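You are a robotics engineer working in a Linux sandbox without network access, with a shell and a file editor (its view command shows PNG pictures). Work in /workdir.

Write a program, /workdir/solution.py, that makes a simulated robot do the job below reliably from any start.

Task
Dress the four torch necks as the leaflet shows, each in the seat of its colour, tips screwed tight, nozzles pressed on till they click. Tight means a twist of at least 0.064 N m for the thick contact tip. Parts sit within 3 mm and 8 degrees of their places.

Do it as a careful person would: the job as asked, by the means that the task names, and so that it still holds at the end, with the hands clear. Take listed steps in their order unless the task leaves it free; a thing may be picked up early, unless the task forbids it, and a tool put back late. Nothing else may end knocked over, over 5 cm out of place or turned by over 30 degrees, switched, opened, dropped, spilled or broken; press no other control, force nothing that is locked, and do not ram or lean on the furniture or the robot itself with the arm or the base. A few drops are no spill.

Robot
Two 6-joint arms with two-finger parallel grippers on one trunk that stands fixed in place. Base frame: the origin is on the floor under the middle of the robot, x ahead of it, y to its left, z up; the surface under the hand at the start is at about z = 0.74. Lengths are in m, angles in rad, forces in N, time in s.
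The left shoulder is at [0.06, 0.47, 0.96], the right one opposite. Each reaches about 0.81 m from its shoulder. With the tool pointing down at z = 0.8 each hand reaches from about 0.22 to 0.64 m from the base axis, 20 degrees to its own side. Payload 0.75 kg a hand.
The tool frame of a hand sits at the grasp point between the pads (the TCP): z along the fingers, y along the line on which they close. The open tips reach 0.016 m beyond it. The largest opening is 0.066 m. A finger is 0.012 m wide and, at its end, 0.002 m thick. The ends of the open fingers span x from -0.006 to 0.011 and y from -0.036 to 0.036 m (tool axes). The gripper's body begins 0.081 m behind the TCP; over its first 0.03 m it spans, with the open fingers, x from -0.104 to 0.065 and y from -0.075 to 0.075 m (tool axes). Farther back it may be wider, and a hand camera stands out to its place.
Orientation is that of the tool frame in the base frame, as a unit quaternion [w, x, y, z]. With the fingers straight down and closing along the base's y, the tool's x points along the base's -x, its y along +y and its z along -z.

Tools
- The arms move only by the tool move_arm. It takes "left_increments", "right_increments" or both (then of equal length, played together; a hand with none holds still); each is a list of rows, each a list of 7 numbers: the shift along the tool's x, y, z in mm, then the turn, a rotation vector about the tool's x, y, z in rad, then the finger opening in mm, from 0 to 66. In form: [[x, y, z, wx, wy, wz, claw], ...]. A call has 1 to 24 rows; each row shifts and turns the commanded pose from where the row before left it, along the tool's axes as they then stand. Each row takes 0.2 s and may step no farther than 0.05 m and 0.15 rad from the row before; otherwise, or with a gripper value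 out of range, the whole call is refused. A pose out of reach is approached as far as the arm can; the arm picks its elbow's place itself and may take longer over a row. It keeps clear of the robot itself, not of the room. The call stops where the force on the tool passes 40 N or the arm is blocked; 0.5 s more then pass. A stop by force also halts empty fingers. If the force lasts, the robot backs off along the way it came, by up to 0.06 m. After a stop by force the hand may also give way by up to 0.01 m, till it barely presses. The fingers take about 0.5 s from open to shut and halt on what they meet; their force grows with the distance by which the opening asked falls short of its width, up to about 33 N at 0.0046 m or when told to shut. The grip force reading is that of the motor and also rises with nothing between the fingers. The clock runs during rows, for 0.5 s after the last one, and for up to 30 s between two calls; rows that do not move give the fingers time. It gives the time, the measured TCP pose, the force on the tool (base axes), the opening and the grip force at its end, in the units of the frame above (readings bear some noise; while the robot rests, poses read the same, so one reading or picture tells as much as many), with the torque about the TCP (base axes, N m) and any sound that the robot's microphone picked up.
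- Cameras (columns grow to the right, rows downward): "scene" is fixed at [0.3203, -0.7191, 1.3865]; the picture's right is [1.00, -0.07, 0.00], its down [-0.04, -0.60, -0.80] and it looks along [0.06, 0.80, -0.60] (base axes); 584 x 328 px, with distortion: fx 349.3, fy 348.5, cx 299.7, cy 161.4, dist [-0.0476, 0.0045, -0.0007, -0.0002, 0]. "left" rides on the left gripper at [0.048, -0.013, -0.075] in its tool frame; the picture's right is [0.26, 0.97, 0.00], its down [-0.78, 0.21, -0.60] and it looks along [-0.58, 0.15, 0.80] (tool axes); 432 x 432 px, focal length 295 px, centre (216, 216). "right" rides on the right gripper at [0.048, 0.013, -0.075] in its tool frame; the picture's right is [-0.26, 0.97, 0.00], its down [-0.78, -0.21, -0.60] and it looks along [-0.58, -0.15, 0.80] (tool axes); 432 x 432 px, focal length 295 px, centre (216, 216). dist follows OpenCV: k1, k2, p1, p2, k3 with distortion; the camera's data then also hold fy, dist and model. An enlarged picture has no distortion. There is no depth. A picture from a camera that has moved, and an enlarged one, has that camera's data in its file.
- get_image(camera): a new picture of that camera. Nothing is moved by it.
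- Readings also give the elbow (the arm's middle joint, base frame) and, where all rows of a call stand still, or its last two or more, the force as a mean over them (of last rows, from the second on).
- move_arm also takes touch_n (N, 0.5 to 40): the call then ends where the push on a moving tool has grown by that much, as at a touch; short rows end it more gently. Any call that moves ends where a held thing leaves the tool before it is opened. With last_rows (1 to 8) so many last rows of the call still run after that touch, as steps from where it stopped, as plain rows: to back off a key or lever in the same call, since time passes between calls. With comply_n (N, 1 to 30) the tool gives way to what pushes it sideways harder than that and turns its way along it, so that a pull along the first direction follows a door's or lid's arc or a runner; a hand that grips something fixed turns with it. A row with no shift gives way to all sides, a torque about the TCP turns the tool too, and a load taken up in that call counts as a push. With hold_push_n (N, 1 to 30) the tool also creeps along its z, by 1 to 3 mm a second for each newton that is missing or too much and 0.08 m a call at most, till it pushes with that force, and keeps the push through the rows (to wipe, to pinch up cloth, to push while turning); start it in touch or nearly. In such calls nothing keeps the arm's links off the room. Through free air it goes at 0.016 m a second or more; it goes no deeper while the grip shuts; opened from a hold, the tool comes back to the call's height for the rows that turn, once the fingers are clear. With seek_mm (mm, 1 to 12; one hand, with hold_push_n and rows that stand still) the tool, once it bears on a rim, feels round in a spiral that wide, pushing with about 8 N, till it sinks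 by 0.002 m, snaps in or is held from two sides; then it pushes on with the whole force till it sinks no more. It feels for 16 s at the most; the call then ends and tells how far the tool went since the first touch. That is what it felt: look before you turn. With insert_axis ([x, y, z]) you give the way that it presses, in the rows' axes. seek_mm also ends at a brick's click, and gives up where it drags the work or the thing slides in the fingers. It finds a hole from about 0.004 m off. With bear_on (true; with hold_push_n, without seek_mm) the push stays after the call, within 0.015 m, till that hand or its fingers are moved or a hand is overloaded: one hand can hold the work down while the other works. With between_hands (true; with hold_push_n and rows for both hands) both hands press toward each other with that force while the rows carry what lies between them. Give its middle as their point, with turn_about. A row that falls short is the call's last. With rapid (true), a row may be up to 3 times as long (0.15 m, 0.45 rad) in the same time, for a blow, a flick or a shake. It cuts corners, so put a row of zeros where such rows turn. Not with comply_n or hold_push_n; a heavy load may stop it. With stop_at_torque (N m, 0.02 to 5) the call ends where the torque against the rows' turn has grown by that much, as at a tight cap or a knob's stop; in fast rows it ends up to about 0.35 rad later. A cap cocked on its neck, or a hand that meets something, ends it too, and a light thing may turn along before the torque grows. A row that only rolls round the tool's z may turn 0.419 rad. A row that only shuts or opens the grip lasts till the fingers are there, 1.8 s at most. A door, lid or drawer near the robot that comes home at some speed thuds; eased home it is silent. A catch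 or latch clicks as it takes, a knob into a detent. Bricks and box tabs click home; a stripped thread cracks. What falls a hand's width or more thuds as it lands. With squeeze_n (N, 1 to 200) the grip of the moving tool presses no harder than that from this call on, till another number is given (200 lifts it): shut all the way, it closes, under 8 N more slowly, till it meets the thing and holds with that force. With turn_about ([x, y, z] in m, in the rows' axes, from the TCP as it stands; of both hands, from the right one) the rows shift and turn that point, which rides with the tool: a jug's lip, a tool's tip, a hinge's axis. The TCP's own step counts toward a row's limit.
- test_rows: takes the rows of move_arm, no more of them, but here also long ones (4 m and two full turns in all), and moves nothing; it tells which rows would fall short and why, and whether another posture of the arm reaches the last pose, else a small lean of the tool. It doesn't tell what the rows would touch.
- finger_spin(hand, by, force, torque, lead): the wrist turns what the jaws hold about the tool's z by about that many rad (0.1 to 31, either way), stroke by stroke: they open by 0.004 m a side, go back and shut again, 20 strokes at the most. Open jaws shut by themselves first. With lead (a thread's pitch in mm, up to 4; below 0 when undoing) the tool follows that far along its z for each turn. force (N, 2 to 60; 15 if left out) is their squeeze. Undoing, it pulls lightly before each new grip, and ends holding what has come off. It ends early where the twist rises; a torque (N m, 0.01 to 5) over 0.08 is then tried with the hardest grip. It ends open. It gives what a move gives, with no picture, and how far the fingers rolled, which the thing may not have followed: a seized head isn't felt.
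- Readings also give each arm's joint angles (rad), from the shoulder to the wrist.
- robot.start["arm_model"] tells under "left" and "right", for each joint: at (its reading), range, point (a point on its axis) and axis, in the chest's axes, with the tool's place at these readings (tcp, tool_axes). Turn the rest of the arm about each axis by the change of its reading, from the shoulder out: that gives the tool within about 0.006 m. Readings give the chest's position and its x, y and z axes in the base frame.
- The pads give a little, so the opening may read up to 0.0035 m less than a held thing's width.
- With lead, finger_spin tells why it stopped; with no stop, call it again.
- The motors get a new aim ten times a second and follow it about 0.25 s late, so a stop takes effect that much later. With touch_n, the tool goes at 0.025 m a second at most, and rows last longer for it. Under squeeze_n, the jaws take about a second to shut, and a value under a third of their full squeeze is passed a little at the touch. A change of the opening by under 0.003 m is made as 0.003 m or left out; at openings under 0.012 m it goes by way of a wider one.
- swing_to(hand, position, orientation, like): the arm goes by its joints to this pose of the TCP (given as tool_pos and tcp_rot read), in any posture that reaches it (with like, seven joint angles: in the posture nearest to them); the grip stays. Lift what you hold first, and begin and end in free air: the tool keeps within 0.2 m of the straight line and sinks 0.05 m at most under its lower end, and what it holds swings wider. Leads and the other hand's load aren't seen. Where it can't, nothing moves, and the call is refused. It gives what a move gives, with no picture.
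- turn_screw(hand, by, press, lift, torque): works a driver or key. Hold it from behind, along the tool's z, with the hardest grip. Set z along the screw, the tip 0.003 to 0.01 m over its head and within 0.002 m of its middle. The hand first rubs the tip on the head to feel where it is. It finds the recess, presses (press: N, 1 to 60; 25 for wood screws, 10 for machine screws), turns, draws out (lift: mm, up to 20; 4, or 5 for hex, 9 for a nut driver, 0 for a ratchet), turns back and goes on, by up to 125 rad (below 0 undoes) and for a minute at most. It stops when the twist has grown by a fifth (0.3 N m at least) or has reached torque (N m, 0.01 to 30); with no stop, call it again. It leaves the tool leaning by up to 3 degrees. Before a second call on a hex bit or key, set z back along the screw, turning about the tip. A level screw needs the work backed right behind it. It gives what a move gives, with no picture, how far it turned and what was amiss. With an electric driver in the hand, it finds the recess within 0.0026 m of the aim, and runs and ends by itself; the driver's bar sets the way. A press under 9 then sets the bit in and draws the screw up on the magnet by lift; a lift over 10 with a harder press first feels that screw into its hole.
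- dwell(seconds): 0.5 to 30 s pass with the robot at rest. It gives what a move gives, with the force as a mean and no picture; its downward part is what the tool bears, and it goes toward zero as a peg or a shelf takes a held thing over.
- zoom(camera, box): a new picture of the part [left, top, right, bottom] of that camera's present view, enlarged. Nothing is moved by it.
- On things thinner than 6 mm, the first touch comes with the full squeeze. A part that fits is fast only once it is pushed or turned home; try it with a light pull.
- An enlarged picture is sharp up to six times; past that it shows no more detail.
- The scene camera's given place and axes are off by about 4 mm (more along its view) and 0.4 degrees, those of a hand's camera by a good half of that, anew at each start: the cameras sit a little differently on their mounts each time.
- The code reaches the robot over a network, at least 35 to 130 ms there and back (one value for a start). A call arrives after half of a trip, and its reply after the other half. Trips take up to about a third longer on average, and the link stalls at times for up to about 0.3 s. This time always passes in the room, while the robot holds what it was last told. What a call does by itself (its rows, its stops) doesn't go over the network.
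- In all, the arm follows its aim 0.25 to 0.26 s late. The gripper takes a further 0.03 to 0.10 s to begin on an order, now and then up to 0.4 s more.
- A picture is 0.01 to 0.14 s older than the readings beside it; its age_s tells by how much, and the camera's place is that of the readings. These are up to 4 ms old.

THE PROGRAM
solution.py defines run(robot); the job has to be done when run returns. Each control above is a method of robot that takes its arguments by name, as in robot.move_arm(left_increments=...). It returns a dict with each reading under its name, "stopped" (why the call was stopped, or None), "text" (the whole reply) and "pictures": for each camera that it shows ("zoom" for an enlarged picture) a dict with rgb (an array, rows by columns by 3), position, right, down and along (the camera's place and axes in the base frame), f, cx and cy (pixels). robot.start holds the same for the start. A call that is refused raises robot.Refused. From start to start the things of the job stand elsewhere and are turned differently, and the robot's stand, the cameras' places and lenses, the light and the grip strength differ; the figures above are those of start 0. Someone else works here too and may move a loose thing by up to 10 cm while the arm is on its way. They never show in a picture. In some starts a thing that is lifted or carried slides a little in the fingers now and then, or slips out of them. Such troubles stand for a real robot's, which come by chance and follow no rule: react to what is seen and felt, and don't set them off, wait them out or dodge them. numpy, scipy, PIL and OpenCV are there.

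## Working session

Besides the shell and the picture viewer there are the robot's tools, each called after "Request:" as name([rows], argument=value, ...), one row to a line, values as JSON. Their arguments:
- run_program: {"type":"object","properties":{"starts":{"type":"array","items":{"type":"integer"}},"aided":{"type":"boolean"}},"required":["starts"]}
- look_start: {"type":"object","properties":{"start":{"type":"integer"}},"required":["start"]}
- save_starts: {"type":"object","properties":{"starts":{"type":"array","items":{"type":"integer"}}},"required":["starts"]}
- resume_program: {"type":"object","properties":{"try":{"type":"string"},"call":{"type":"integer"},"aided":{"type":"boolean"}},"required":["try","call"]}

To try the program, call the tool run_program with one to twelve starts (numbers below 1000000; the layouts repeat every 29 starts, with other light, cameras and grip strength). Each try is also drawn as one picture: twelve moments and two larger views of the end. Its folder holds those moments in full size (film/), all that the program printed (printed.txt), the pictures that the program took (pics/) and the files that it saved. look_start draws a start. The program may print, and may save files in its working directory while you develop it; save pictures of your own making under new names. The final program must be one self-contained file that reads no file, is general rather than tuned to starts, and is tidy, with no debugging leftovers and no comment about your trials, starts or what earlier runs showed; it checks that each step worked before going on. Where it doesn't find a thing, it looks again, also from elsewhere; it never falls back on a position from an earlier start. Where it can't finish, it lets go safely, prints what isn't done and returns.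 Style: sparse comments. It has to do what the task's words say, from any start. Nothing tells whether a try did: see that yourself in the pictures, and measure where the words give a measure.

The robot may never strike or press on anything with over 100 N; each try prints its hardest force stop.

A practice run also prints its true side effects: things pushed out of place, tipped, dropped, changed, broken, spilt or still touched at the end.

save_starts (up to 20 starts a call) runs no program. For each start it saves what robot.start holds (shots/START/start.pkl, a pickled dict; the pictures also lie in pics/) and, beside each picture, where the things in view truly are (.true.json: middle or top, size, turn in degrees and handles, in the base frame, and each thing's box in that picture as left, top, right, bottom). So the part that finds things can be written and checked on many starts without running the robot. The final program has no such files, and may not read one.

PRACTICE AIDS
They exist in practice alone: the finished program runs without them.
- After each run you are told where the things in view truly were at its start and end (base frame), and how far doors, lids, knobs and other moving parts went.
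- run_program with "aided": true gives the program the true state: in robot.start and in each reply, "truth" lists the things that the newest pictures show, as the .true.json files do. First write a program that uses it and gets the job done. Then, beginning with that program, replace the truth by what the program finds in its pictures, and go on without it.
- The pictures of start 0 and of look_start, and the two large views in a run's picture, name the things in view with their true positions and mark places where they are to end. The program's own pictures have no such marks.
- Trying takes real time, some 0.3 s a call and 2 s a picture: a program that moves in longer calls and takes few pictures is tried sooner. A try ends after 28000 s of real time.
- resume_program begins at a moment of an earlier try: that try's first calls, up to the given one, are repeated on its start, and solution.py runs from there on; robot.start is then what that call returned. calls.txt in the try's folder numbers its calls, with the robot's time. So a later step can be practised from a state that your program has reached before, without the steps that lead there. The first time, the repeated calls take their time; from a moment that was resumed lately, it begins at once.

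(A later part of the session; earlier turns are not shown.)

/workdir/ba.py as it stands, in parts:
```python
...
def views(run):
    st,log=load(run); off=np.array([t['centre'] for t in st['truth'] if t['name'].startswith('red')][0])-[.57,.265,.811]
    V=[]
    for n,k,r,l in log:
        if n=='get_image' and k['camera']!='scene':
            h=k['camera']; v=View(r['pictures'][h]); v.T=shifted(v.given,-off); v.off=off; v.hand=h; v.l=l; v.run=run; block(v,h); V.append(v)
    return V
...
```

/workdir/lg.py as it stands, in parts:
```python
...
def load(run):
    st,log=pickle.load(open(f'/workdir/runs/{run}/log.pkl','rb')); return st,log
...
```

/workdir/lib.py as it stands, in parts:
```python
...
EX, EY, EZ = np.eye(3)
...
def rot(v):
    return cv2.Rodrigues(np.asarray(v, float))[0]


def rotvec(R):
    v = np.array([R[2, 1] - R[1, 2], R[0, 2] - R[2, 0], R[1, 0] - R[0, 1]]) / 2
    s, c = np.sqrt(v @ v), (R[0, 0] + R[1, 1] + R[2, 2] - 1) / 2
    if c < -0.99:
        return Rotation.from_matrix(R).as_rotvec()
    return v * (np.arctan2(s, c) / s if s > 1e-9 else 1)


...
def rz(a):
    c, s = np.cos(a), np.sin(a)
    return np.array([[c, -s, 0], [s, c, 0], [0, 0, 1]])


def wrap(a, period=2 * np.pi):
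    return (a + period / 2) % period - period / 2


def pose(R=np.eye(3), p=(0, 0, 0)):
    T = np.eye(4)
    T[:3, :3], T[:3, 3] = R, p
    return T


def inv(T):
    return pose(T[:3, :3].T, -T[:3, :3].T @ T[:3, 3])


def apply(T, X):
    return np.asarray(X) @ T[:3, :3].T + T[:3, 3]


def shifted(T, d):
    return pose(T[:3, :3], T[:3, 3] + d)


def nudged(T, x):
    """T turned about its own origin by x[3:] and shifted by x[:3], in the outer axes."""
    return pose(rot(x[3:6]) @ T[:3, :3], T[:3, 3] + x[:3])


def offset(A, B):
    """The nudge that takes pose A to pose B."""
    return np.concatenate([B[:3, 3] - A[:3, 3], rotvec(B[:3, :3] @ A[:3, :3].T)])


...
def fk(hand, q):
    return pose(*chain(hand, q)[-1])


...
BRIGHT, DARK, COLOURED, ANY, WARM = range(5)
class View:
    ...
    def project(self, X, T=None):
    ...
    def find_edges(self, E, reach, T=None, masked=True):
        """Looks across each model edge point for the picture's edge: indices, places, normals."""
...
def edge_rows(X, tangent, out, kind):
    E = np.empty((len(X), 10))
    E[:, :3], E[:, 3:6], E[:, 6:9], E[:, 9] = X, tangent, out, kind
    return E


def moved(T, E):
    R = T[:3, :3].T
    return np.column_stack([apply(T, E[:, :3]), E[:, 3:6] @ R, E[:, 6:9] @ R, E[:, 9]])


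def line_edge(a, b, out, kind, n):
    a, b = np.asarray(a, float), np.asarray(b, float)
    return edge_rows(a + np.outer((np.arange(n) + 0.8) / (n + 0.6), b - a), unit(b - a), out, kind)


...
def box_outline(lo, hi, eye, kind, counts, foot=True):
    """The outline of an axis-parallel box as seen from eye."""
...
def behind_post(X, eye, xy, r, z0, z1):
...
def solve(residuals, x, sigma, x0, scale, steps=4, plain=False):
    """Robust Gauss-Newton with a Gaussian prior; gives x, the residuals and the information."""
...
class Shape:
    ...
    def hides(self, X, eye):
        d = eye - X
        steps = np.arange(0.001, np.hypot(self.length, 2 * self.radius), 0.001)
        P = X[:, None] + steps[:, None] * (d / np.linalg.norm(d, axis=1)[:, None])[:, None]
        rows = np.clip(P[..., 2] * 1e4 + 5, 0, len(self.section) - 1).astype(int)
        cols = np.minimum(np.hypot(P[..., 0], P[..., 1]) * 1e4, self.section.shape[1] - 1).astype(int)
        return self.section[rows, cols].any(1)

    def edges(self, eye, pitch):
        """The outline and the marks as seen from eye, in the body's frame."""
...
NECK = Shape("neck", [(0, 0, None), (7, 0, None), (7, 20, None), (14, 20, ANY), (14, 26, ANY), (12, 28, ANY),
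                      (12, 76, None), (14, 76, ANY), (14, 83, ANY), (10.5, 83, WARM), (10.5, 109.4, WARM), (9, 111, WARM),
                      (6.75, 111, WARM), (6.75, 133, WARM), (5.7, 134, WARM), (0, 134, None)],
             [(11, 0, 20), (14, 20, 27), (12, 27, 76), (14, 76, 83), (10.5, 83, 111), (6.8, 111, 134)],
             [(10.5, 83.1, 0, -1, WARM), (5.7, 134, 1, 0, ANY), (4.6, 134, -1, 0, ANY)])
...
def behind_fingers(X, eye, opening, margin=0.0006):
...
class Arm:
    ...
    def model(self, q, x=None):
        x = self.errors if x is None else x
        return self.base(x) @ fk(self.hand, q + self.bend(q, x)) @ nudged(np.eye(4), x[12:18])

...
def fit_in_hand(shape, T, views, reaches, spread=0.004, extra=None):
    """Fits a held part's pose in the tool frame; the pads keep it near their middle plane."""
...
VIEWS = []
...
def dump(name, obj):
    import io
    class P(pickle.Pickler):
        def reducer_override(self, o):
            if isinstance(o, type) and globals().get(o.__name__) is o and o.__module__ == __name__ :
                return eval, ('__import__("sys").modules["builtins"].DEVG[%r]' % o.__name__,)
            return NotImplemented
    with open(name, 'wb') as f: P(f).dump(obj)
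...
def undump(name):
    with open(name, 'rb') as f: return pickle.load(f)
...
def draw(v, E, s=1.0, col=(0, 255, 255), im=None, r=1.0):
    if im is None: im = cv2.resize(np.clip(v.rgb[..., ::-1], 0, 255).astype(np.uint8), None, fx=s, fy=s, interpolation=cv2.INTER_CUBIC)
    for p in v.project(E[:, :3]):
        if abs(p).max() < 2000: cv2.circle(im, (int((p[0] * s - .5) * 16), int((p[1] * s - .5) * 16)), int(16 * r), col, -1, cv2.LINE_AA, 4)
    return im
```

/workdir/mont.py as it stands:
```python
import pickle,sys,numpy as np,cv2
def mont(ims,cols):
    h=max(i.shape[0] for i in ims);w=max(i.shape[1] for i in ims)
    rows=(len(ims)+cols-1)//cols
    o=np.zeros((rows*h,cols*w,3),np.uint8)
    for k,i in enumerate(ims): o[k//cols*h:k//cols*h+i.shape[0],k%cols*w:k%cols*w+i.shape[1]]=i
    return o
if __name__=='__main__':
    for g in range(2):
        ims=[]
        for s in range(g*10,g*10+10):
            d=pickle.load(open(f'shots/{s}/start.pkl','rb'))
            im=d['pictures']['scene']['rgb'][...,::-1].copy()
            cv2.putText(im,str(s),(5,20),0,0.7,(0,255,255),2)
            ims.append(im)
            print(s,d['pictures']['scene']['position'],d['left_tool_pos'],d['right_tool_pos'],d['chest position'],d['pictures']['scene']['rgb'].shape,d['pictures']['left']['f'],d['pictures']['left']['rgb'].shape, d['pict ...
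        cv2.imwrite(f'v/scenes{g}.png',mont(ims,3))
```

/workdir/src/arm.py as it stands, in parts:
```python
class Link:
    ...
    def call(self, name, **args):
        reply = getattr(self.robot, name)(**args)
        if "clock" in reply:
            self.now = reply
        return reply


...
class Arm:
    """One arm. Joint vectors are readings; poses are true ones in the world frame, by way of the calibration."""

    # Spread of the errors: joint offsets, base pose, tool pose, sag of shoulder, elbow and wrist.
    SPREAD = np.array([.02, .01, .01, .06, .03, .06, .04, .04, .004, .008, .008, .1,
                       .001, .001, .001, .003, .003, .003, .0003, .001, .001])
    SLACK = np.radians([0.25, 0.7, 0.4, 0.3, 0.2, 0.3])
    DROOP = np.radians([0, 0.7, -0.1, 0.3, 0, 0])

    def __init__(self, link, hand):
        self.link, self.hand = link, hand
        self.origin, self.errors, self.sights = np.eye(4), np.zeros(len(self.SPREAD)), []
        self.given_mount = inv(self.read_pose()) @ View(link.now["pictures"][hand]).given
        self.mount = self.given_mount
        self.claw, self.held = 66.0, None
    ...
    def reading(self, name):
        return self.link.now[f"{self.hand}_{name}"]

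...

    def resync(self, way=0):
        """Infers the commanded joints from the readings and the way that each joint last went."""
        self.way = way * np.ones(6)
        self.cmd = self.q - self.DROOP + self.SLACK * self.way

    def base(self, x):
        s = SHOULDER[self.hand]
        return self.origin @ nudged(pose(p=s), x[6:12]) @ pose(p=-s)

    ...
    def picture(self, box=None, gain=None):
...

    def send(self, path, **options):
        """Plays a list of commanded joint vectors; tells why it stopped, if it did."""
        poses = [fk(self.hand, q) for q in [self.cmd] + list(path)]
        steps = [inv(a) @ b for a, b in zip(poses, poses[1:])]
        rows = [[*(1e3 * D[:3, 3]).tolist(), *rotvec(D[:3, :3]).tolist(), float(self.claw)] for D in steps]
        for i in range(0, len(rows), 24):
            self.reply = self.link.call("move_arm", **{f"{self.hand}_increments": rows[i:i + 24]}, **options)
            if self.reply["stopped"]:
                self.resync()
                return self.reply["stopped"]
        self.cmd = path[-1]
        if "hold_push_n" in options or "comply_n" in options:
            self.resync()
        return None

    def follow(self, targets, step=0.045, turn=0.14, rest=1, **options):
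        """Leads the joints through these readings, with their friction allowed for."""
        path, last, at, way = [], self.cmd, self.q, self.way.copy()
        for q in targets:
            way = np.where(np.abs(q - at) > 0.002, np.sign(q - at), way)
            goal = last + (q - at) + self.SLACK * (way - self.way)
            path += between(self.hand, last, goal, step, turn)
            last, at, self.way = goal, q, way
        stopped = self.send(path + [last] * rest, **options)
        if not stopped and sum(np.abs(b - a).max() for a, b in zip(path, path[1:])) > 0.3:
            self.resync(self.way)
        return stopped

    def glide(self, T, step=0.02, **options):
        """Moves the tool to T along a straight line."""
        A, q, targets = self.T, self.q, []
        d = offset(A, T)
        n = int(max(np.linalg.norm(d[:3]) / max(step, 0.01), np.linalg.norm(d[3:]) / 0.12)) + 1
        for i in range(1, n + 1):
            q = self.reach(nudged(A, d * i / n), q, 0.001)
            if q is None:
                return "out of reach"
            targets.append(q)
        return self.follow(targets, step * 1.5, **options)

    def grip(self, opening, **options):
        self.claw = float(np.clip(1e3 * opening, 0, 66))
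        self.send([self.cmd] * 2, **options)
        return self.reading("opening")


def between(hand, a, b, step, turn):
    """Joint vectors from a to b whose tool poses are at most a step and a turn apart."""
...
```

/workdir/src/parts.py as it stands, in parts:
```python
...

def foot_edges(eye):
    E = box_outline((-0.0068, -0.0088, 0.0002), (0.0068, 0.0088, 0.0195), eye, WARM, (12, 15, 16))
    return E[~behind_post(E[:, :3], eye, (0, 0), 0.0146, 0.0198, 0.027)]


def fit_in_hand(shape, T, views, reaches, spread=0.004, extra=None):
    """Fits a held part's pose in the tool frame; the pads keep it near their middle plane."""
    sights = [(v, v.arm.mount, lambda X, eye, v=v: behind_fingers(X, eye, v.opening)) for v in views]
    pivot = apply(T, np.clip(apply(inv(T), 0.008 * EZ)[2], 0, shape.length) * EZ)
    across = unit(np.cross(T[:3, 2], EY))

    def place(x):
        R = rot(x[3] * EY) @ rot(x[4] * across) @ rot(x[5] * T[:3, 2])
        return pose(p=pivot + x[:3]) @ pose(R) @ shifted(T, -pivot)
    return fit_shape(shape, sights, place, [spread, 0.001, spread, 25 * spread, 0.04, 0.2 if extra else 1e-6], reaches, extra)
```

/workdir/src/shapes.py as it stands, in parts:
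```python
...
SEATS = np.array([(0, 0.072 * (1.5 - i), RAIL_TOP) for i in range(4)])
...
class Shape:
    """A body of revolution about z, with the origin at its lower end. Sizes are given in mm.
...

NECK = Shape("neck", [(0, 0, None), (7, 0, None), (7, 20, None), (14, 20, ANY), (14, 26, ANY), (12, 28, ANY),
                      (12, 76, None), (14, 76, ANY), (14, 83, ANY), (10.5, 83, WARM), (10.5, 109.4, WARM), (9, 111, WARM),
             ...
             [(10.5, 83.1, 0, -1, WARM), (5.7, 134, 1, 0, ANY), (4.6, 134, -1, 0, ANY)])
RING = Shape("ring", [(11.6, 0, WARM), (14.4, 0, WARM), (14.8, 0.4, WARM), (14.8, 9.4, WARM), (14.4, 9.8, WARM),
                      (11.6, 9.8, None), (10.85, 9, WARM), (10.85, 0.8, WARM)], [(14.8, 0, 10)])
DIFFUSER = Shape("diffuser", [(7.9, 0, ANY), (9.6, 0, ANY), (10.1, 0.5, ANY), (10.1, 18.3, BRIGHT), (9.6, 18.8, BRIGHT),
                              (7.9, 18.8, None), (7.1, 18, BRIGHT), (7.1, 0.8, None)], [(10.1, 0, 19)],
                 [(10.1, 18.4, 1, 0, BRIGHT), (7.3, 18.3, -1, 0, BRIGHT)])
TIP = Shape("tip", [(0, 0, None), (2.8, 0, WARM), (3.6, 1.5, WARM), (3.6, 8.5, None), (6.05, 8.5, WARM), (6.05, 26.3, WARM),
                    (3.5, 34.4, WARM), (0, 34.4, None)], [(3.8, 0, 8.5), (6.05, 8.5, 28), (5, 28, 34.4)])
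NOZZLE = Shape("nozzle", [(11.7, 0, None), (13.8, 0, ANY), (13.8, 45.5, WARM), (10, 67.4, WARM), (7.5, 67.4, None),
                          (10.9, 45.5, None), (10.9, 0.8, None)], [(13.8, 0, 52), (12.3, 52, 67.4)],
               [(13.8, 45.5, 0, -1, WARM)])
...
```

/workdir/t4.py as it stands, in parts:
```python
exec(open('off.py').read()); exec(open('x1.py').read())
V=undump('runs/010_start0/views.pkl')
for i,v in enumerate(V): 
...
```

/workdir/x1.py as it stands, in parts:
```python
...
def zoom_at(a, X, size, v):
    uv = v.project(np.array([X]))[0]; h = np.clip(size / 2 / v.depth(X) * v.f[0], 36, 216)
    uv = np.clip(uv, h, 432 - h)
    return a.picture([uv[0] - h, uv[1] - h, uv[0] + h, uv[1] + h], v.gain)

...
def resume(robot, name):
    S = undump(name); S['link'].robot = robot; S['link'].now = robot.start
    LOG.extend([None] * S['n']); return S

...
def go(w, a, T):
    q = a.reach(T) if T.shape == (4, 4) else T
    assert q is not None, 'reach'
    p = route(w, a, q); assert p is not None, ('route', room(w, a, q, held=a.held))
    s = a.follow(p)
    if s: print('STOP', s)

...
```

View /workdir/v/a.png

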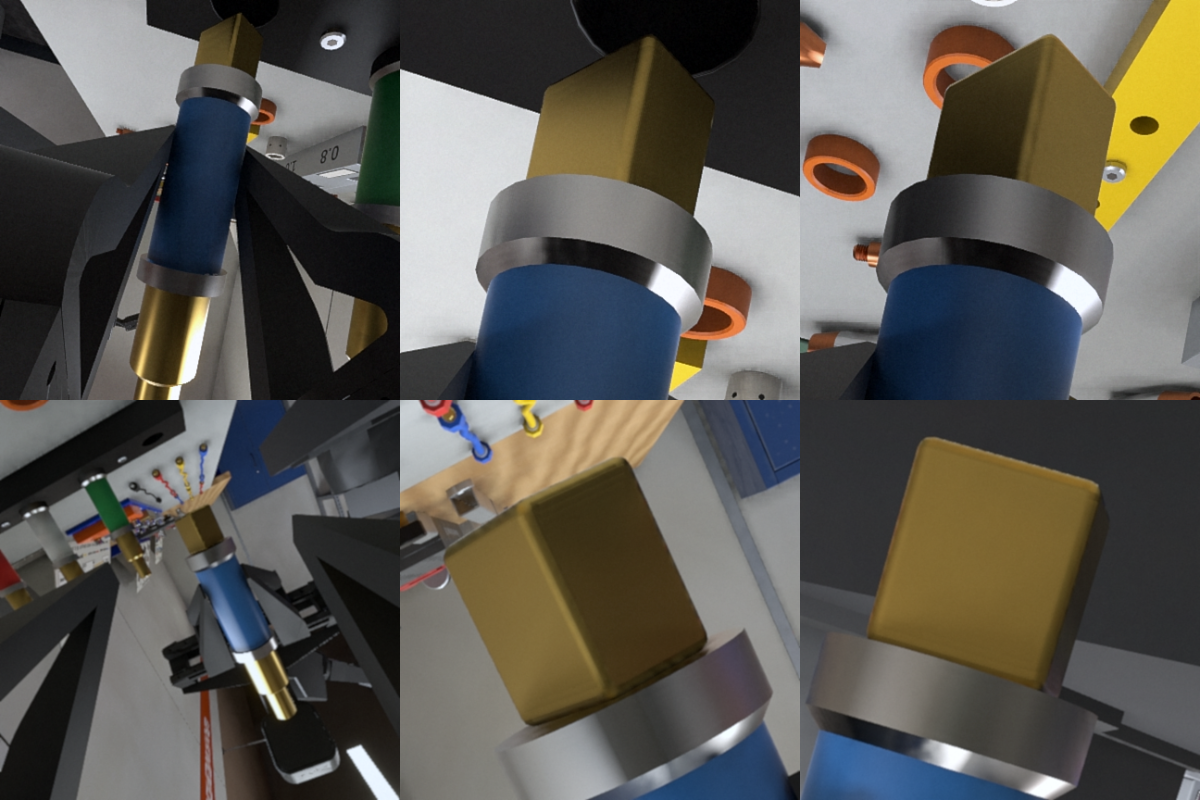

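```bash
cd /workdir; cat > t5.py <<'E'
exec(open('off.py').read()); exec(open('x1.py').read())
V=undump('runs/010_start0/views.pkl'); S=undump('runs/010_start0/s1.pkl'); L,R=S['L'],S['R']
for v in V: v.arm=L if v.hand=='left' else R
by={v.call:v for v in V}
T0=L.held.T
def foot(eye,hx=0.007,hy=0.009,z0=0.0,rho=0.001):
    E=box_outline((rho-hx,rho-hy,z0+rho),(hx-rho,hy-rho,0.019),eye,WARM,(12,15,16))
    E=E[(E[:,2]<0.0185)]
    n=np.cross(E[:,3:6],E[:,:3]-eye); n/=np.linalg.norm(n,axis=1)[:,None]; n*=np.sign((n*E[:,6:9]).sum(1))[:,None]
    E[:,:3]+=rho*n; E[:,6:9]=n
    return E[~behind_post(E[:,:3],eye,(0,0),0.0146,0.0198,0.027)]
T,sh,n=fit_in_hand(NECK,T0,[by[118]],(4,2,1,0.5)); print(sh,n,(offset(T0,T)*1e3))
# hand pose when the other camera looked
Tl=L.model(by[118].q)
for yaw in range(0,180,10):
    T1,sh,n=fit_in_hand(NECK,T@pose(rz(np.radians(yaw))),[by[118],by[119]],(1.5,0.8,0.5),0.001,foot)
    W=L.model(by[118].q)@T1
    E=foot(apply(inv(T1),L.mount[:3,3])); i,uv,nn=by[119].find_edges(moved(T1,E),3,L.mount,False)
    r=((by[119].project(apply(T1,E[i,:3]),L.mount)-uv)*nn).sum(1)
    print(yaw,round(sh,2),n,np.degrees(np.arctan2(W[1,0],W[0,0])).round(1),(np.abs(r)<1.5).sum(),len(E))
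    if yaw==140: Tb=T1
ims=[]
for c in (118,119):
    v=by[c]; v.T=L.mount; e=apply(inv(Tb),L.mount[:3,3])
    ims.append(draw(v,moved(Tb,np.vstack([foot(e),NECK.edges(e,0.002)])),1.5))
cv2.imwrite('v/a.png',mont(ims,2))
E
python t5.py
```

```text
0.5700325732899023 307 [ 1.8741 -0.1017 -2.7809 -0.8759 37.643   1.0846]
0 0.49 487 -24.4 14 50
10 0.48 472 7.3 2 42
20 0.47 485 30.8 10 50
30 0.49 485 32.2 9 50
40 0.48 488 33.7 9 50
50 0.45 490 43.9 6 50
60 0.44 490 48.1 3 51
70 0.48 486 81.1 12 50
80 0.52 487 82.1 14 50
90 0.51 487 82.4 13 50
100 0.47 472 102.4 11 43
110 0.46 473 103.0 9 43
120 0.46 487 118.1 6 50
130 0.46 487 122.1 7 51
140 0.53 488 147.1 17 51
150 0.53 492 148.2 21 51
160 0.52 487 150.7 15 50
170 0.49 489 157.6 15 51
```

View /workdir/v/a.png

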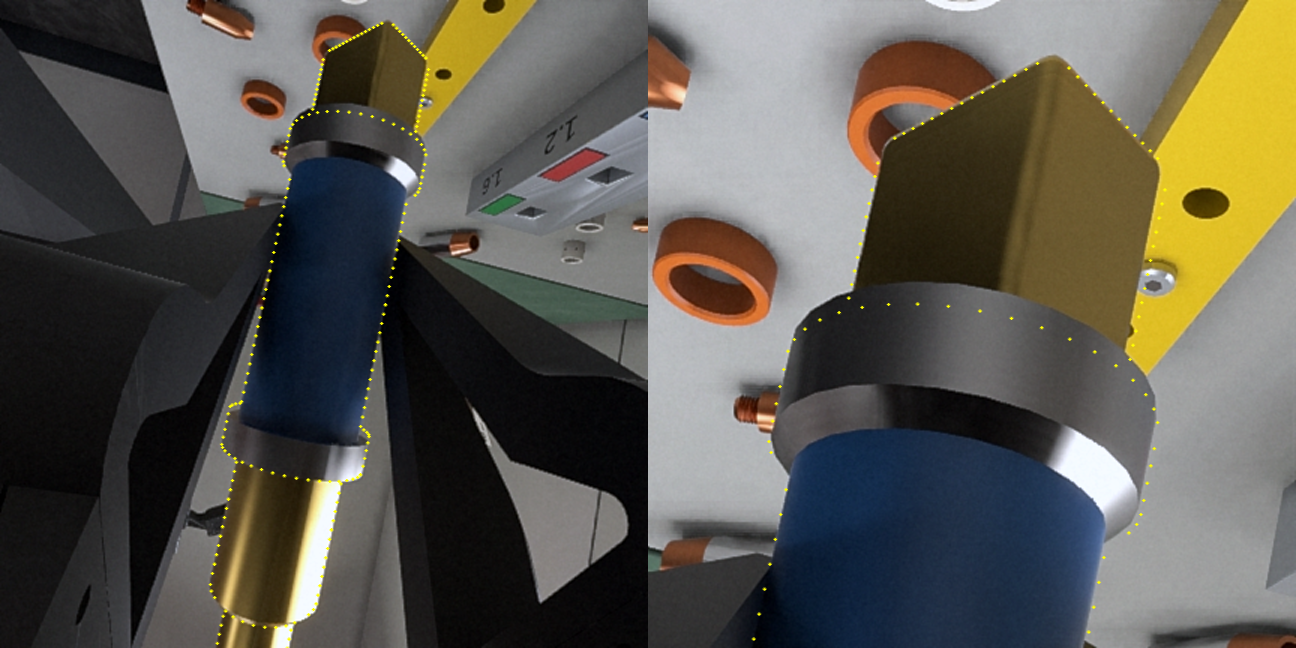

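```bash
cd /workdir; python - <<'E'
import json
d=json.load(open('shots/0/pics/000_scene.true.json'))
t=d if isinstance(d,list) else d.get('things',d)
seen=set()
for x in t:
    k=x['name'].split()[-1]
    if k not in seen: seen.add(k); print({a:b for a,b in x.items() if a!='box'})
E
cat > t6.py <<'E'
exec(open('off.py').read()); exec(open('x1.py').read())
from scipy.optimize import least_squares
V=undump('runs/010_start0/views.pkl'); S=undump('runs/010_start0/s1.pkl'); L,R=S['L'],S['R']
for v in V: v.arm=L if v.hand=='left' else R
by={v.call:v for v in V}
T0=L.held.T
names='hx hy z0 fl0 fl1 fl2 rf rs c0 c1 rc rb b1 rst'.split()
P0=np.array([7,9,0,19,26,28,14,12,76,83,14,10.5,111,6.75],float)
def edges(P,eye):
    hx,hy,z0,fl0,fl1,fl2,rf,rs,c0,c1,rc,rb,b1,rst=P*1e-3; rho=.001
    E=box_outline((rho-hx,rho-hy,z0+rho),(hx-rho,hy-rho,0.019),eye,WARM,(12,15,16))
    E=E[(E[:,2]<0.0185)]
    n=np.cross(E[:,3:6],E[:,:3]-eye); n/=np.linalg.norm(n,axis=1)[:,None]; n*=np.sign((n*E[:,6:9]).sum(1))[:,None]
    E[:,:3]+=rho*n; E[:,6:9]=n; out=[E]
    side=np.arctan2(eye[1],eye[0]); far=np.hypot(*eye[:2])
    for r,a,b,k,n in ((rf,fl0,fl1,ANY,5),(rs,fl2,c0,ANY,30),(rc,c0,c1,ANY,5),(rb,c1,b1-.002,WARM,18),(rst,b1,.133,WARM,14)):
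        for s in (-1,1):
            e=rz(side+s*np.arccos(r/far))[:,0]; out.append(line_edge(r*e+a*EZ,r*e+b*EZ,e,k,n))
    for r,z,d in ((rf,fl0,-1),(rf,fl1,1),(rs,fl2,-1),(rc,c0,-1),(rc,c1,1),(rb,b1-.0016,1),(rst,.133,1)):
        a=side+np.linspace(-1.1,1.1,24); e=np.column_stack([np.cos(a),np.sin(a),0*a])
        out.append(edge_rows(r*e+z*EZ,np.cross(EZ,e),d*EZ,ANY))
    return np.vstack(out)
T,sh,n=fit_in_hand(NECK,T0,[by[118]],(4,2,1,0.5)); T=T@pose(rz(np.radians(145)))
Tl=L.model(by[118].q)
groups=[([115,116,118,119],None),([122,123],0),([125,126],1)]
def cam(v,x):
    if v.hand=='left': return L.mount
    g=0 if v.call<124 else 1
    return nudged(inv(Tl)@v.T,x[6+6*g:12+6*g])
x=np.zeros(18);P=P0.copy()
piv=apply(T,.06*EZ)
def Tn(x): return pose(p=piv+x[:3])@pose(rot(x[3:6]))@shifted(T,-piv)
vs=[by[c] for c in (115,116,118,119,122,123,125,126)]
for reach in (3,2,1.5,1,.7,.5,.4,.4):
    F=[]
    for v in vs:
        if reach>1.6 and v.f[0]>1000: continue
        C=inv(Tn(x))@cam(v,x); eye=C[:3,3]; E=edges(P,eye); pix=np.linalg.norm(eye-.05*EZ)/v.f[0]
        ok=~NECK.hides(E[:,:3]*[1.03,1.03,1],eye)|(E[:,2]<.016)&~behind_post(E[:,:3],eye,(0,0),.0146,.018,.027)
        ok&=~behind_fingers(apply(Tn(x),E[:,:3]),cam(v,x)[:3,3],0.0232)
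        i,uv,n=v.find_edges(E[ok],max(1.5,reach*1e-3/pix),C,v.hand=='right'); F.append((v,np.flatnonzero(ok)[i],uv,n,max(.5,3e-4*reach/pix*.6),eye))
    def res(y):
        x,P=y[:18],y[18:]; o=[]
        for v,i,uv,n,s,eye in F:
            C=inv(Tn(x))@cam(v,x); o.append(((v.project(edges(P,eye)[i,:3],C)-uv)*n).sum(1)/s)
        return np.concatenate(o)
    y,r,H=solve(res,np.r_[x,P],[.004]*3+[.1]*3+([.001]*3+[.004]*3)*2+[1,1,1,2,2,2,.001,.3,2,2,.001,.3,2,.3],np.r_[np.zeros(18),P0],1,3)
    x,P=y[:18],y[18:]
    print(reach,np.mean(np.abs(r)<1).round(2),dict(zip(names,P.round(2).tolist())))
print(x*1e3); W=Tl@Tn(x); print(W, np.degrees(np.arctan2(W[1,0],W[0,0])), offset(T0@pose(rz(np.radians(145))),Tn(x))*1e3)
ims=[]
for c in (118,119,122,123,125,126):
    v=by[c]; C=inv(Tn(x))@cam(v,x); v.T=C; ims.append(draw(v,edges(P,C[:3,3]),1.1,r=.7))
cv2.imwrite('v/a.png',mont(ims,3))
E
python t6.py
```

```text
{'name': 'white torch neck', 'centre': [0.5, 0.265, 0.811], 'size': [0.028, 0.028, 0.134], 'yaw': -70.0, 'tilt': 0, 'foot_top_z': [0.744, 0.878]}
{'name': 'insulator ring', 'centre': [0.629, 0.141, 0.745], 'size': [0.03, 0.03, 0.01], 'yaw': 88.0, 'tilt': 0, 'foot_top_z': [0.74, 0.75]}
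{'name': 'gas diffuser', 'centre': [0.594, -0.113, 0.749], 'size': [0.02, 0.02, 0.019], 'yaw': -132.0, 'tilt': 0, 'foot_top_z': [0.74, 0.759]}
{'name': 'thick contact tip', 'centre': [0.647, -0.102, 0.746], 'size': [0.012, 0.012, 0.034], 'yaw': -142.0, 'tilt': 90, 'foot_top_z': [0.74, 0.752]}
{'name': 'wide gas nozzle', 'centre': [0.537, -0.258, 0.754], 'size': [0.028, 0.028, 0.067], 'yaw': -117.0, 'tilt': 90, 'foot_top_z': [0.74, 0.768]}
3 0.7 {'hx': 6.9, 'hy': 8.54, 'z0': -1.16, 'fl0': 18.51, 'fl1': 25.56, 'fl2': 27.57, 'rf': 14.0, 'rs': 11.99, 'c0': 76.85, 'c1': 83.68, 'rc': 14.0, 'rb': 10.37, 'b1': 111.31, 'rst': 6.62}
2 0.81 {'hx': 6.92, 'hy': 8.63, 'z0': -1.24, 'fl0': 18.57, 'fl1': 25.66, 'fl2': 27.71, 'rf': 14.0, 'rs': 12.02, 'c0': 77.83, 'c1': 84.08, 'rc': 14.0, 'rb': 10.36, 'b1': 111.61, 'rst': 6.65}
1.5 0.8 {'hx': 6.88, 'hy': 8.72, 'z0': -1.15, 'fl0': 18.75, 'fl1': 25.84, 'fl2': 27.87, 'rf': 14.0, 'rs': 12.0, 'c0': 77.95, 'c1': 84.18, 'rc': 14.0, 'rb': 10.36, 'b1': 111.61, 'rst': 6.65}
1 0.81 {'hx': 6.86, 'hy': 8.83, 'z0': -1.15, 'fl0': 18.76, 'fl1': 25.84, 'fl2': 27.86, 'rf': 14.0, 'rs': 11.99, 'c0': 77.95, 'c1': 84.13, 'rc': 14.0, 'rb': 10.37, 'b1': 111.47, 'rst': 6.68}
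0.7 0.8 {'hx': 6.86, 'hy': 8.86, 'z0': -1.14, 'fl0': 18.75, 'fl1': 25.84, 'fl2': 27.86, 'rf': 14.0, 'rs': 11.98, 'c0': 77.94, 'c1': 84.11, 'rc': 14.0, 'rb': 10.38, 'b1': 111.39, 'rst': 6.7}
0.5 0.79 {'hx': 6.86, 'hy': 8.89, 'z0': -1.17, 'fl0': 18.72, 'fl1': 25.8, 'fl2': 27.83, 'rf': 14.0, 'rs': 11.99, 'c0': 77.91, 'c1': 84.07, 'rc': 14.0, 'rb': 10.39, 'b1': 111.33, 'rst': 6.72}
0.4 0.78 {'hx': 6.86, 'hy': 8.91, 'z0': -1.23, 'fl0': 18.66, 'fl1': 25.75, 'fl2': 27.78, 'rf': 14.0, 'rs': 12.0, 'c0': 77.87, 'c1': 84.03, 'rc': 14.0, 'rb': 10.39, 'b1': 111.27, 'rst': 6.73}
0.4 0.78 {'hx': 6.86, 'hy': 8.92, 'z0': -1.26, 'fl0': 18.64, 'fl1': 25.72, 'fl2': 27.76, 'rf': 14.0, 'rs': 12.0, 'c0': 77.85, 'c1': 84.01, 'rc': 14.0, 'rb': 10.39, 'b1': 111.24, 'rst': 6.74}
[ -0.0663   0.1289   0.942  -19.3523 -39.4626  -8.5434   0.4899  -0.6629  -0.074   -1.5402  -3.0519  -1.3315   1.1555  -1.5216  -0.7134   3.443   -2.1652  -1.9835]
[[-0.8325 -0.5541 -0.0054 -0.1712]
 [ 0.5541 -0.8324 -0.0082  0.0997]
 [ 0.     -0.0099  1.      0.8462]
 [ 0.      0.      0.      1.    ]] 146.3518839157226 [  0.3208   0.359   -0.003  -20.0839  -1.8068  -7.8385]
```

View /workdir/v/a.png

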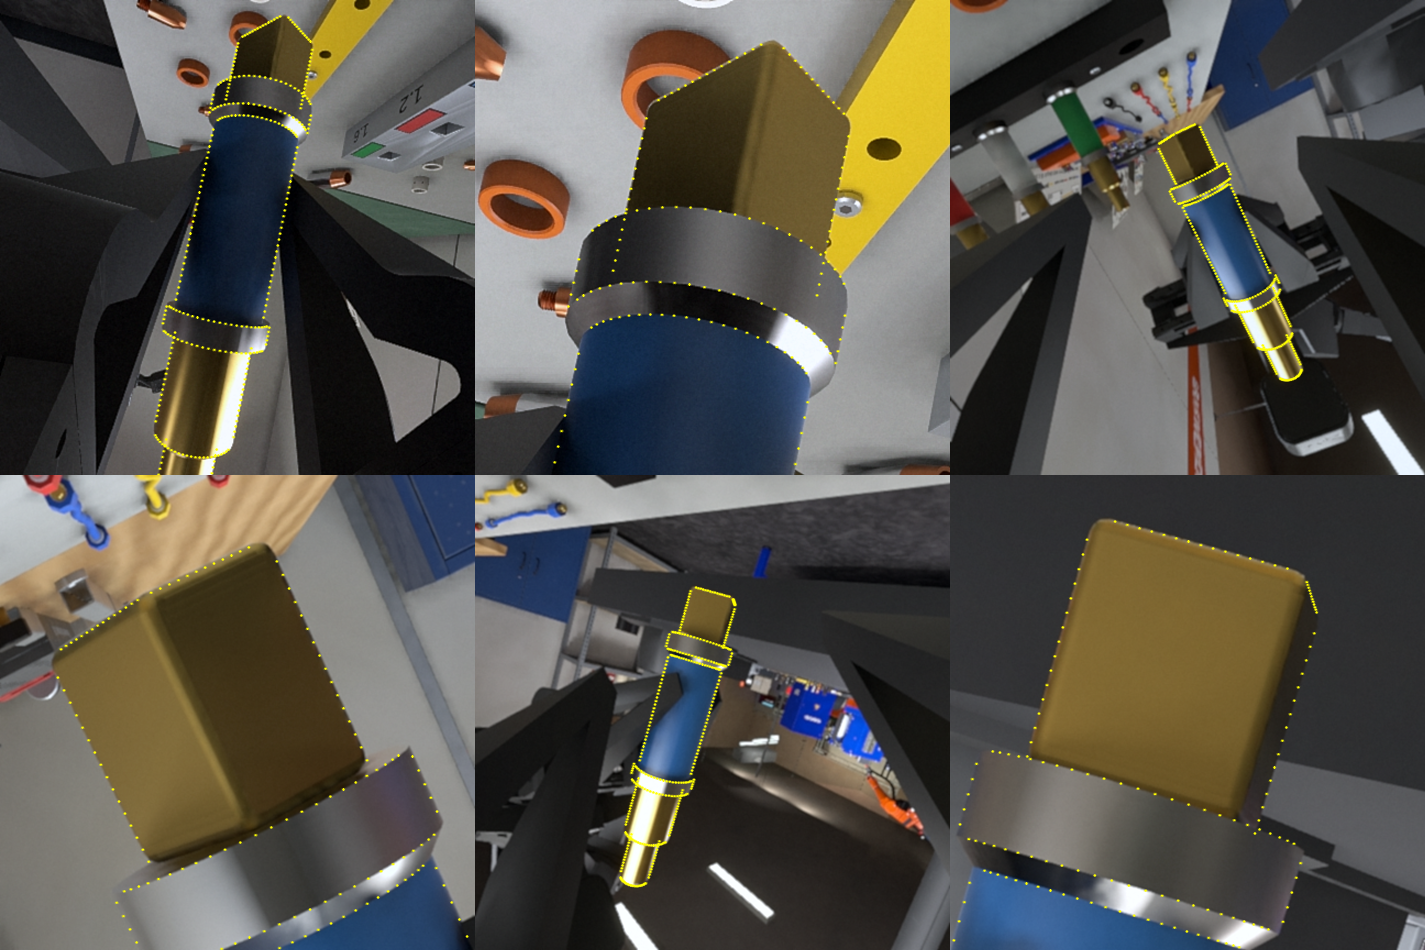

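```bash
cd /workdir; python - <<'E'
import re
s=open('src/shapes.py').read()
a=s.index('NECK = Shape('); b=s.index('RING = Shape(')
s=s[:a]+'''NECK = Shape("neck", [(0, 0, None), (7, 0, None), (7, 19.9, None), (14, 19.9, ANY), (14, 26.9, ANY), (12, 29, ANY),
                      (12, 79, None), (14, 79, ANY), (14, 85.1, ANY), (10.4, 85.1, WARM), (10.4, 110.7, WARM),
                      (8.9, 112.2, WARM), (6.75, 112.2, WARM), (6.75, 133, WARM), (5.7, 134, WARM), (0, 134, None)],
             [(11, 0, 20), (14, 20, 28), (12, 28, 79), (14, 79, 85.1), (10.4, 85.1, 112.2), (6.8, 112.2, 134)],
             [(10.4, 85.2, 0, -1, WARM), (5.7, 134, 1, 0, ANY), (4.6, 134, -1, 0, ANY), (14, 26.9, 1, 0, ANY),
              (12, 29.1, 0, -1, COLOURED)])
'''+s[b:]
open('src/shapes.py','w').write(s)
s=open('src/parts.py').read()
a=s.index('def foot_edges'); b=s.index('def fit_in_hand')
s=s[:a]+'''def foot_edges(eye):
    """The outline of a neck's foot, a box with rounded edges."""
    E = box_outline((-0.0059, -0.0079, 0.001), (0.0059, 0.0079, 0.019), eye, WARM, (18, 22, 20))
    E = E[E[:, 2] < 0.0185]
    out = np.cross(E[:, 3:6], E[:, :3] - eye)
    E[:, 6:9] = out / np.linalg.norm(out, axis=1)[:, None] * np.sign((out * E[:, 6:9]).sum(1))[:, None]
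    E[:, :3] += 0.001 * E[:, 6:9]
    return E[~behind_post(E[:, :3], eye, (0, 0), 0.0146, 0.0196, 0.027)]


'''+s[b:]
open('src/parts.py','w').write(s)
s=open('src/arm.py').read()
a=s.index('    def resync('); b=s.index('    def base(')
s=s[:a]+'''    def resync(self, lead=0):
        """Infers the commanded joints from the readings and from how far each command leads its joint."""
        self.lead = lead * np.ones(6)
        self.cmd = self.q - self.DROOP + self.lead

'''+s[b:]
a=s.index('    def send('); b=s.index('    def glide(')
s=s[:a]+'''    def send(self, path, **options):
        """Plays a list of commanded joint vectors; tells why it stopped, if it did."""
        poses = [fk(self.hand, q) for q in [self.cmd] + list(path)]
        steps = [inv(a) @ b for a, b in zip(poses, poses[1:])]
        rows = [[*(1e3 * D[:3, 3]).tolist(), *rotvec(D[:3, :3]).tolist(), float(self.claw)] for D in steps]
        for i in range(0, len(rows), 24):
            self.reply = self.link.call("move_arm", **{f"{self.hand}_increments": rows[i:i + 24]}, **options)
            if self.reply["stopped"]:
                self.resync()
                return self.reply["stopped"]
        self.cmd = path[-1]
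        if "hold_push_n" in options or "comply_n" in options:
            self.resync()
        return None

    def follow(self, targets, step=0.045, turn=0.14, rest=1, **options):
        """Leads the joints through these readings, with their friction allowed for."""
        path, last, start, lead = [], self.cmd, self.q, self.lead
        at = start
        for q in targets:
            move = np.where(np.abs(q - at) > self.DEAD, q - at, 0)
            ahead = np.where(move != 0, self.SLACK * np.sign(move), lead)
            goal = last + move + ahead - lead
            path += between(self.hand, last, goal, step, turn)
            last, at, lead = goal, at + move, ahead
        stopped = self.send(path + [last] * rest, **options)
        if not stopped and np.abs(np.diff([start] + list(targets), axis=0)).sum(0).max() > 0.3:
            self.resync(lead)
        elif not stopped:
            self.lead = np.clip(lead + at - self.q, -self.SLACK, self.SLACK)
        return stopped

'''+s[b:]
s=s.replace("SLACK = np.radians([0.25, 0.7, 0.4, 0.3, 0.2, 0.3])","SLACK = np.radians([0.28, 0.72, 0.4, 0.15, 0.15, 0.2])\n    DEAD = np.radians([0.04, 0.05, 0.06, 0.12, 0.12, 0.3])")
open('src/arm.py','w').write(s)
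E
cat >> x1.py <<'E'

def say(a, tag=''):
    print('   >>', tag, a.reply['stopped'], '|', ' '.join(l for l in a.reply['text'].split('\n') if not any(k in l for k in ('_tool_pos', '_tcp_rot', '_ft_force', 'wrist_torque', '_opening', 'grip_force', 'joint angles', '_elbow', 'chest', 'clock:')))[:400])

def push(a, axis, force, rows=5, **k):
    ax = a.T[:3, :3].T @ axis
    return a.send([a.cmd] * rows, hold_push_n=force, insert_axis=ax.tolist(), **k)

def yaw_fit(a, v, z):
    T0 = a.held.T
    T, sh, n = fit_in_hand(NECK, T0, [v], (4, 2, 1, 0.5)); best = None
    for yaw in range(0, 180, 6):
        Ty = T @ pose(rz(np.radians(yaw))); E = moved(Ty, foot_edges(apply(inv(Ty), a.mount[:3, 3])))
        i, uv, nn = z.find_edges(E, 5, a.mount, False)
        r = ((z.project(E[i, :3], a.mount) - uv) * nn).sum(1); sc = np.exp(-r ** 2 / 18).sum() / len(E)
        if best is None or sc > best[0]: best = sc, Ty
    T, sh2, n = fit_in_hand(NECK, best[1], [v, z], (1.5, 0.8, 0.5, 0.4), 0.001, foot_edges)
    W = a.T @ T; print('yaw fit', sh, best[0], sh2, np.degrees(np.arctan2(W[1, 0], W[0, 0])), (offset(T0, T) * 1e3)[:5])
    a.held.T = T
E
cat > e9.py <<'E'
def run(robot):
    S = resume(robot, '/workdir/runs/010_start0/s1.pkl'); link, L, R, w = S['link'], S['L'], S['R'], S['w']
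    for t in w.things + [L.held]: t.shape = {s.name: s for s in (NECK, RING, DIFFUSER, TIP, NOZZLE)}[t.shape.name]
    L.resync(); R.resync(); nk = L.held
    v = L.picture(); z = zoom_at(L, apply(L.T @ nk.T, 0.01 * EZ), 0.05, v); yaw_fit(L, v, z)
    seat = SEATS[1]
    def at(h, dx=0, dy=0, yaw=0): return pose(rz(np.pi + yaw), seat + (dx, dy, h)) @ inv(nk.T)
    def foot(tag):
        W = L.T @ nk.T; print(tag, 't %.1f' % link.now['clock'], 'foot', ((W[:3, 3] - seat) * 1e3).round(2), 'tilt', np.degrees(W[:2, 2]).round(1), 'yaw', np.degrees(wrap(np.arctan2(W[1, 0], W[0, 0]) - np.pi)).round(1), 'F', L.reading('ft_force'), 'op', L.reading('opening'))
    go(w, L, at(0.03)); foot('above')
    def fine(T):
        for k in range(5):
            L.follow([L.reach(T)]); foot('   settle')
            if np.linalg.norm(apply(L.T @ nk.T, (0, 0, 0)) - apply(T @ nk.T, (0, 0, 0))) < 0.0007: break
    for k, (dx, dy, yaw, opt) in enumerate([(0, 0, 0, {}), (0.0015, 0.001, 0, {}), (0, 0, 0.1, {}), (0.003, -0.002, 0, dict(seek_mm=5)), (0, 0, 0, dict(seek_mm=3))]):
        L.glide(at(0.004, dx, dy, yaw)); foot('near'); fine(at(0.004, dx, dy, yaw))
        if k == 0: v = L.picture(); zoom_at(L, seat, 0.05, v)
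        push(L, -EZ, 10, 15 if not opt else 3, **opt); say(L); foot('pushed %d' % k)
        v = L.picture()
        T, sh, n = fit_in_hand(NECK, nk.T, [v], (2, 1, 0.5)); print('   slip', sh, (offset(nk.T, T) * 1e3).round(1))
        if k < 4:
            s = L.glide(shifted(L.T, 0.03 * EZ), step=0.01); foot('lifted %s' % s)
            v = L.picture(); z = zoom_at(L, apply(L.T @ nk.T, 0.01 * EZ), 0.05, v); yaw_fit(L, v, z)
    L.grip(0.045); foot('open'); L.glide(shifted(L.T, -0.05 * L.T[:3, 2])); v = L.picture()
    dump('views.pkl', VIEWS)
E
./mk x1.py e9.py
```

```text
(no output)
```

Request:
resume_program(try="010_start0", call=116)

```text
start 0: the program ran to its end; ended at 259 s after 54 calls; force stops 0; side effects: none; picture: runs/012_start0/film.png
truly, at the start (base frame, m): white torch neck middle [0.5, 0.265, 0.811], turned -70.0 degrees; insulator ring middle [0.629, 0.141, 0.745], turned 88.0 degrees; gas diffuser middle [0.594, -0.113, 0.749], turned -132.0 degrees; blue torch neck middle [0.36, 0.265, 0.811], turned -125.0 degrees; insulator ring middle [0.316, -0.09, 0.745], turned -31.0 degrees; gas diffuser middle [0.351, 0.038, 0.749], turned -39.0 degrees; red torch neck middle [0.57, 0.265, 0.811], turned -30.0 degrees; insulator ring middle [0.355, -0.016, 0.745], turned -119.0 degrees; gas diffuser middle [0.455, 0.087, 0.749], turned -87.0 degrees; green torch neck middle [0.43, 0.265, 0.811], turned -90.0 degrees; insulator ring middle [0.408, 0.147, 0.745], turned -70.0 degrees; gas diffuser middle [0.643, -0.193, 0.749], turned 53.0 degrees; thick contact tip middle [0.647, -0.102, 0.746], turned -142.0 degrees; wide gas nozzle middle [0.537, -0.258, 0.754], turned -117.0 degrees; thick contact tip middle [0.291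, -0.023, 0.746], turned -13.0 degrees; wide gas nozzle middle [0.338, -0.29, 0.754], turned 27.0 degrees
truly, at the end (base frame, m): white torch neck middle [0.5, 0.265, 0.811], turned -70.0 degrees; insulator ring middle [0.629, 0.141, 0.745], turned 88.0 degrees; gas diffuser middle [0.594, -0.113, 0.749], turned -132.0 degrees; blue torch neck middle [0.525, 0.056, 0.819], turned -90.0 degrees; insulator ring middle [0.316, -0.09, 0.745], turned -31.0 degrees; red torch neck middle [0.57, 0.265, 0.811], turned -30.0 degrees; insulator ring middle [0.408, 0.147, 0.745], turned -70.0 degrees; gas diffuser middle [0.643, -0.193, 0.749], turned 53.0 degrees; thick contact tip middle [0.647, -0.102, 0.746], turned -142.0 degrees; wide gas nozzle middle [0.537, -0.258, 0.754], turned -117.0 degrees; wide gas nozzle middle [0.338, -0.29, 0.754], turned 27.0 degrees; wide gas nozzle middle [0.427, -0.247, 0.754], turned -103.0 degrees; thick contact tip middle [0.342, -0.154, 0.746], turned 17.0 degrees; wide gas nozzle middle [0.599, 0.046, 0.754], turned 139.0 degrees; leaflet middle [0.796, 0.088, 0.873], turned -87.0 degrees; yellow roll box middle [0.335, -0.44, 0.755], turned -82.0 degrees
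t 216.4 foot [-0.02 -0.66  7.12] tilt [ 0.2 -0.1] yaw 5.6 F [4.5, -5.4, -7.1] op 0.0232
yaw fit 0.8526570048309179 0.9816899789601133 0.9044321329639889 -173.49002966140833 [  2.3956  -0.3174  -4.7628  -5.9762 125.4458]
near t 217.8 foot [6.49 1.96 6.44] tilt [-0.4 -0.4] yaw 0.5 F [0.8, -0.2, 0.9] op 0.0232
   settle t 218.7 foot [4.52 0.49 2.65] tilt [0.2 0. ] yaw 0.3 F [-3.5, 2.9, 0.9] op 0.0232
   settle t 219.7 foot [ 2.32 -1.45  2.37] tilt [ 0.2 -0.2] yaw -0.2 F [-0.8, 1.4, -5.3] op 0.0232
   settle t 220.6 foot [ 3.19 -2.47  3.67] tilt [0.1 0.2] yaw 0.2 F [2.6, -0.2, -5.9] op 0.0232
   >>  None | left_mean force: [-0.16, 0.15, 6.84] right_mean force: [-0.47, 0.04, -0.12] left joints allow a turn about the tool's z of: [0.349, -5.585] the left tool went since the first touch: [-0.004, 0.0027, -0.0008]
pushed 3 t 239.2 foot [ 6.19 -7.77  0.92] tilt [-3.4  3.6] yaw 1.2 F [7.4, -2.7, 7.1] op 0.0232
   slip 0.8085106382978723 [ 0.8  0.  -2.4 -0.3 60.2  0.6]
lifted None t 240.8 foot [-11.3   -4.     0.95] tilt [-0.9  0.7] yaw 0.2 F [5.8, -3.6, -5.0] op 0.0232
yaw fit 0.8127962085308057 0.707034840054131 0.8248974008207934 -179.23039438469257 [ 0.7804  0.0321 -2.3983 -8.1474 58.0409]
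near t 242.0 foot [-10.8   -4.84   1.2 ] tilt [ 0.1 -0.7] yaw -1.2 F [-4.6, 1.6, 2.1] op 0.0232
   settle t 243.0 foot [-0.47  2.14  0.56] tilt [ 0.2 -0.1] yaw -0.2 F [-5.0, 1.7, 1.1] op 0.0232
   settle t 243.9 foot [1.38 1.91 0.53] tilt [ 0.6 -0.1] yaw 0.6 F [-0.5, 0.7, -5.1] op 0.0232
   settle t 244.9 foot [1.97 2.26 1.22] tilt [ 0.2 -0.1] yaw 0.7 F [6.0, -2.7, -5.5] op 0.0232
   settle t 245.8 foot [-1.67  0.3   2.3 ] tilt [ 0.2 -0.3] yaw -0.7 F [5.6, -3.6, -7.3] op 0.0232
   settle t 246.8 foot [ 0.62 -1.22  5.8 ] tilt [-0.2  0.3] yaw 0.3 F [6.0, -3.4, -6.5] op 0.0232
   >>  stopped in row 3 (left hand): it sank and bears again, or is held from two sides; the commanded pose is now the measured one | left_mean force: [-2.35, 3.1, 5.61] right_mean force: [-0.3, 0.01, -0.04] left joints allow a turn about the tool's z of: [0.349, -5.76] the left tool went since the first touch: [-0.0024, 0.0018, -0.019] stopped in row 3 (left hand): it sank and bears again, or is held from two sides; the commanded pose is now the measured one
pushed 4 t 256.7 foot [  0.72  -2.43 -18.62] tilt [-2.3  1.7] yaw 0.9 F [0.4, 1.5, 0.9] op 0.0232
   slip 0.8076009501187649 [ 0.6  0.4 -2.  -3.3 45.6  7.7]
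open t 257.9 foot [  1.17  -2.25 -18.43] tilt [-2.4  1.8] yaw 1.2 F [1.3, -1.3, -0.3] op 0.0452
```

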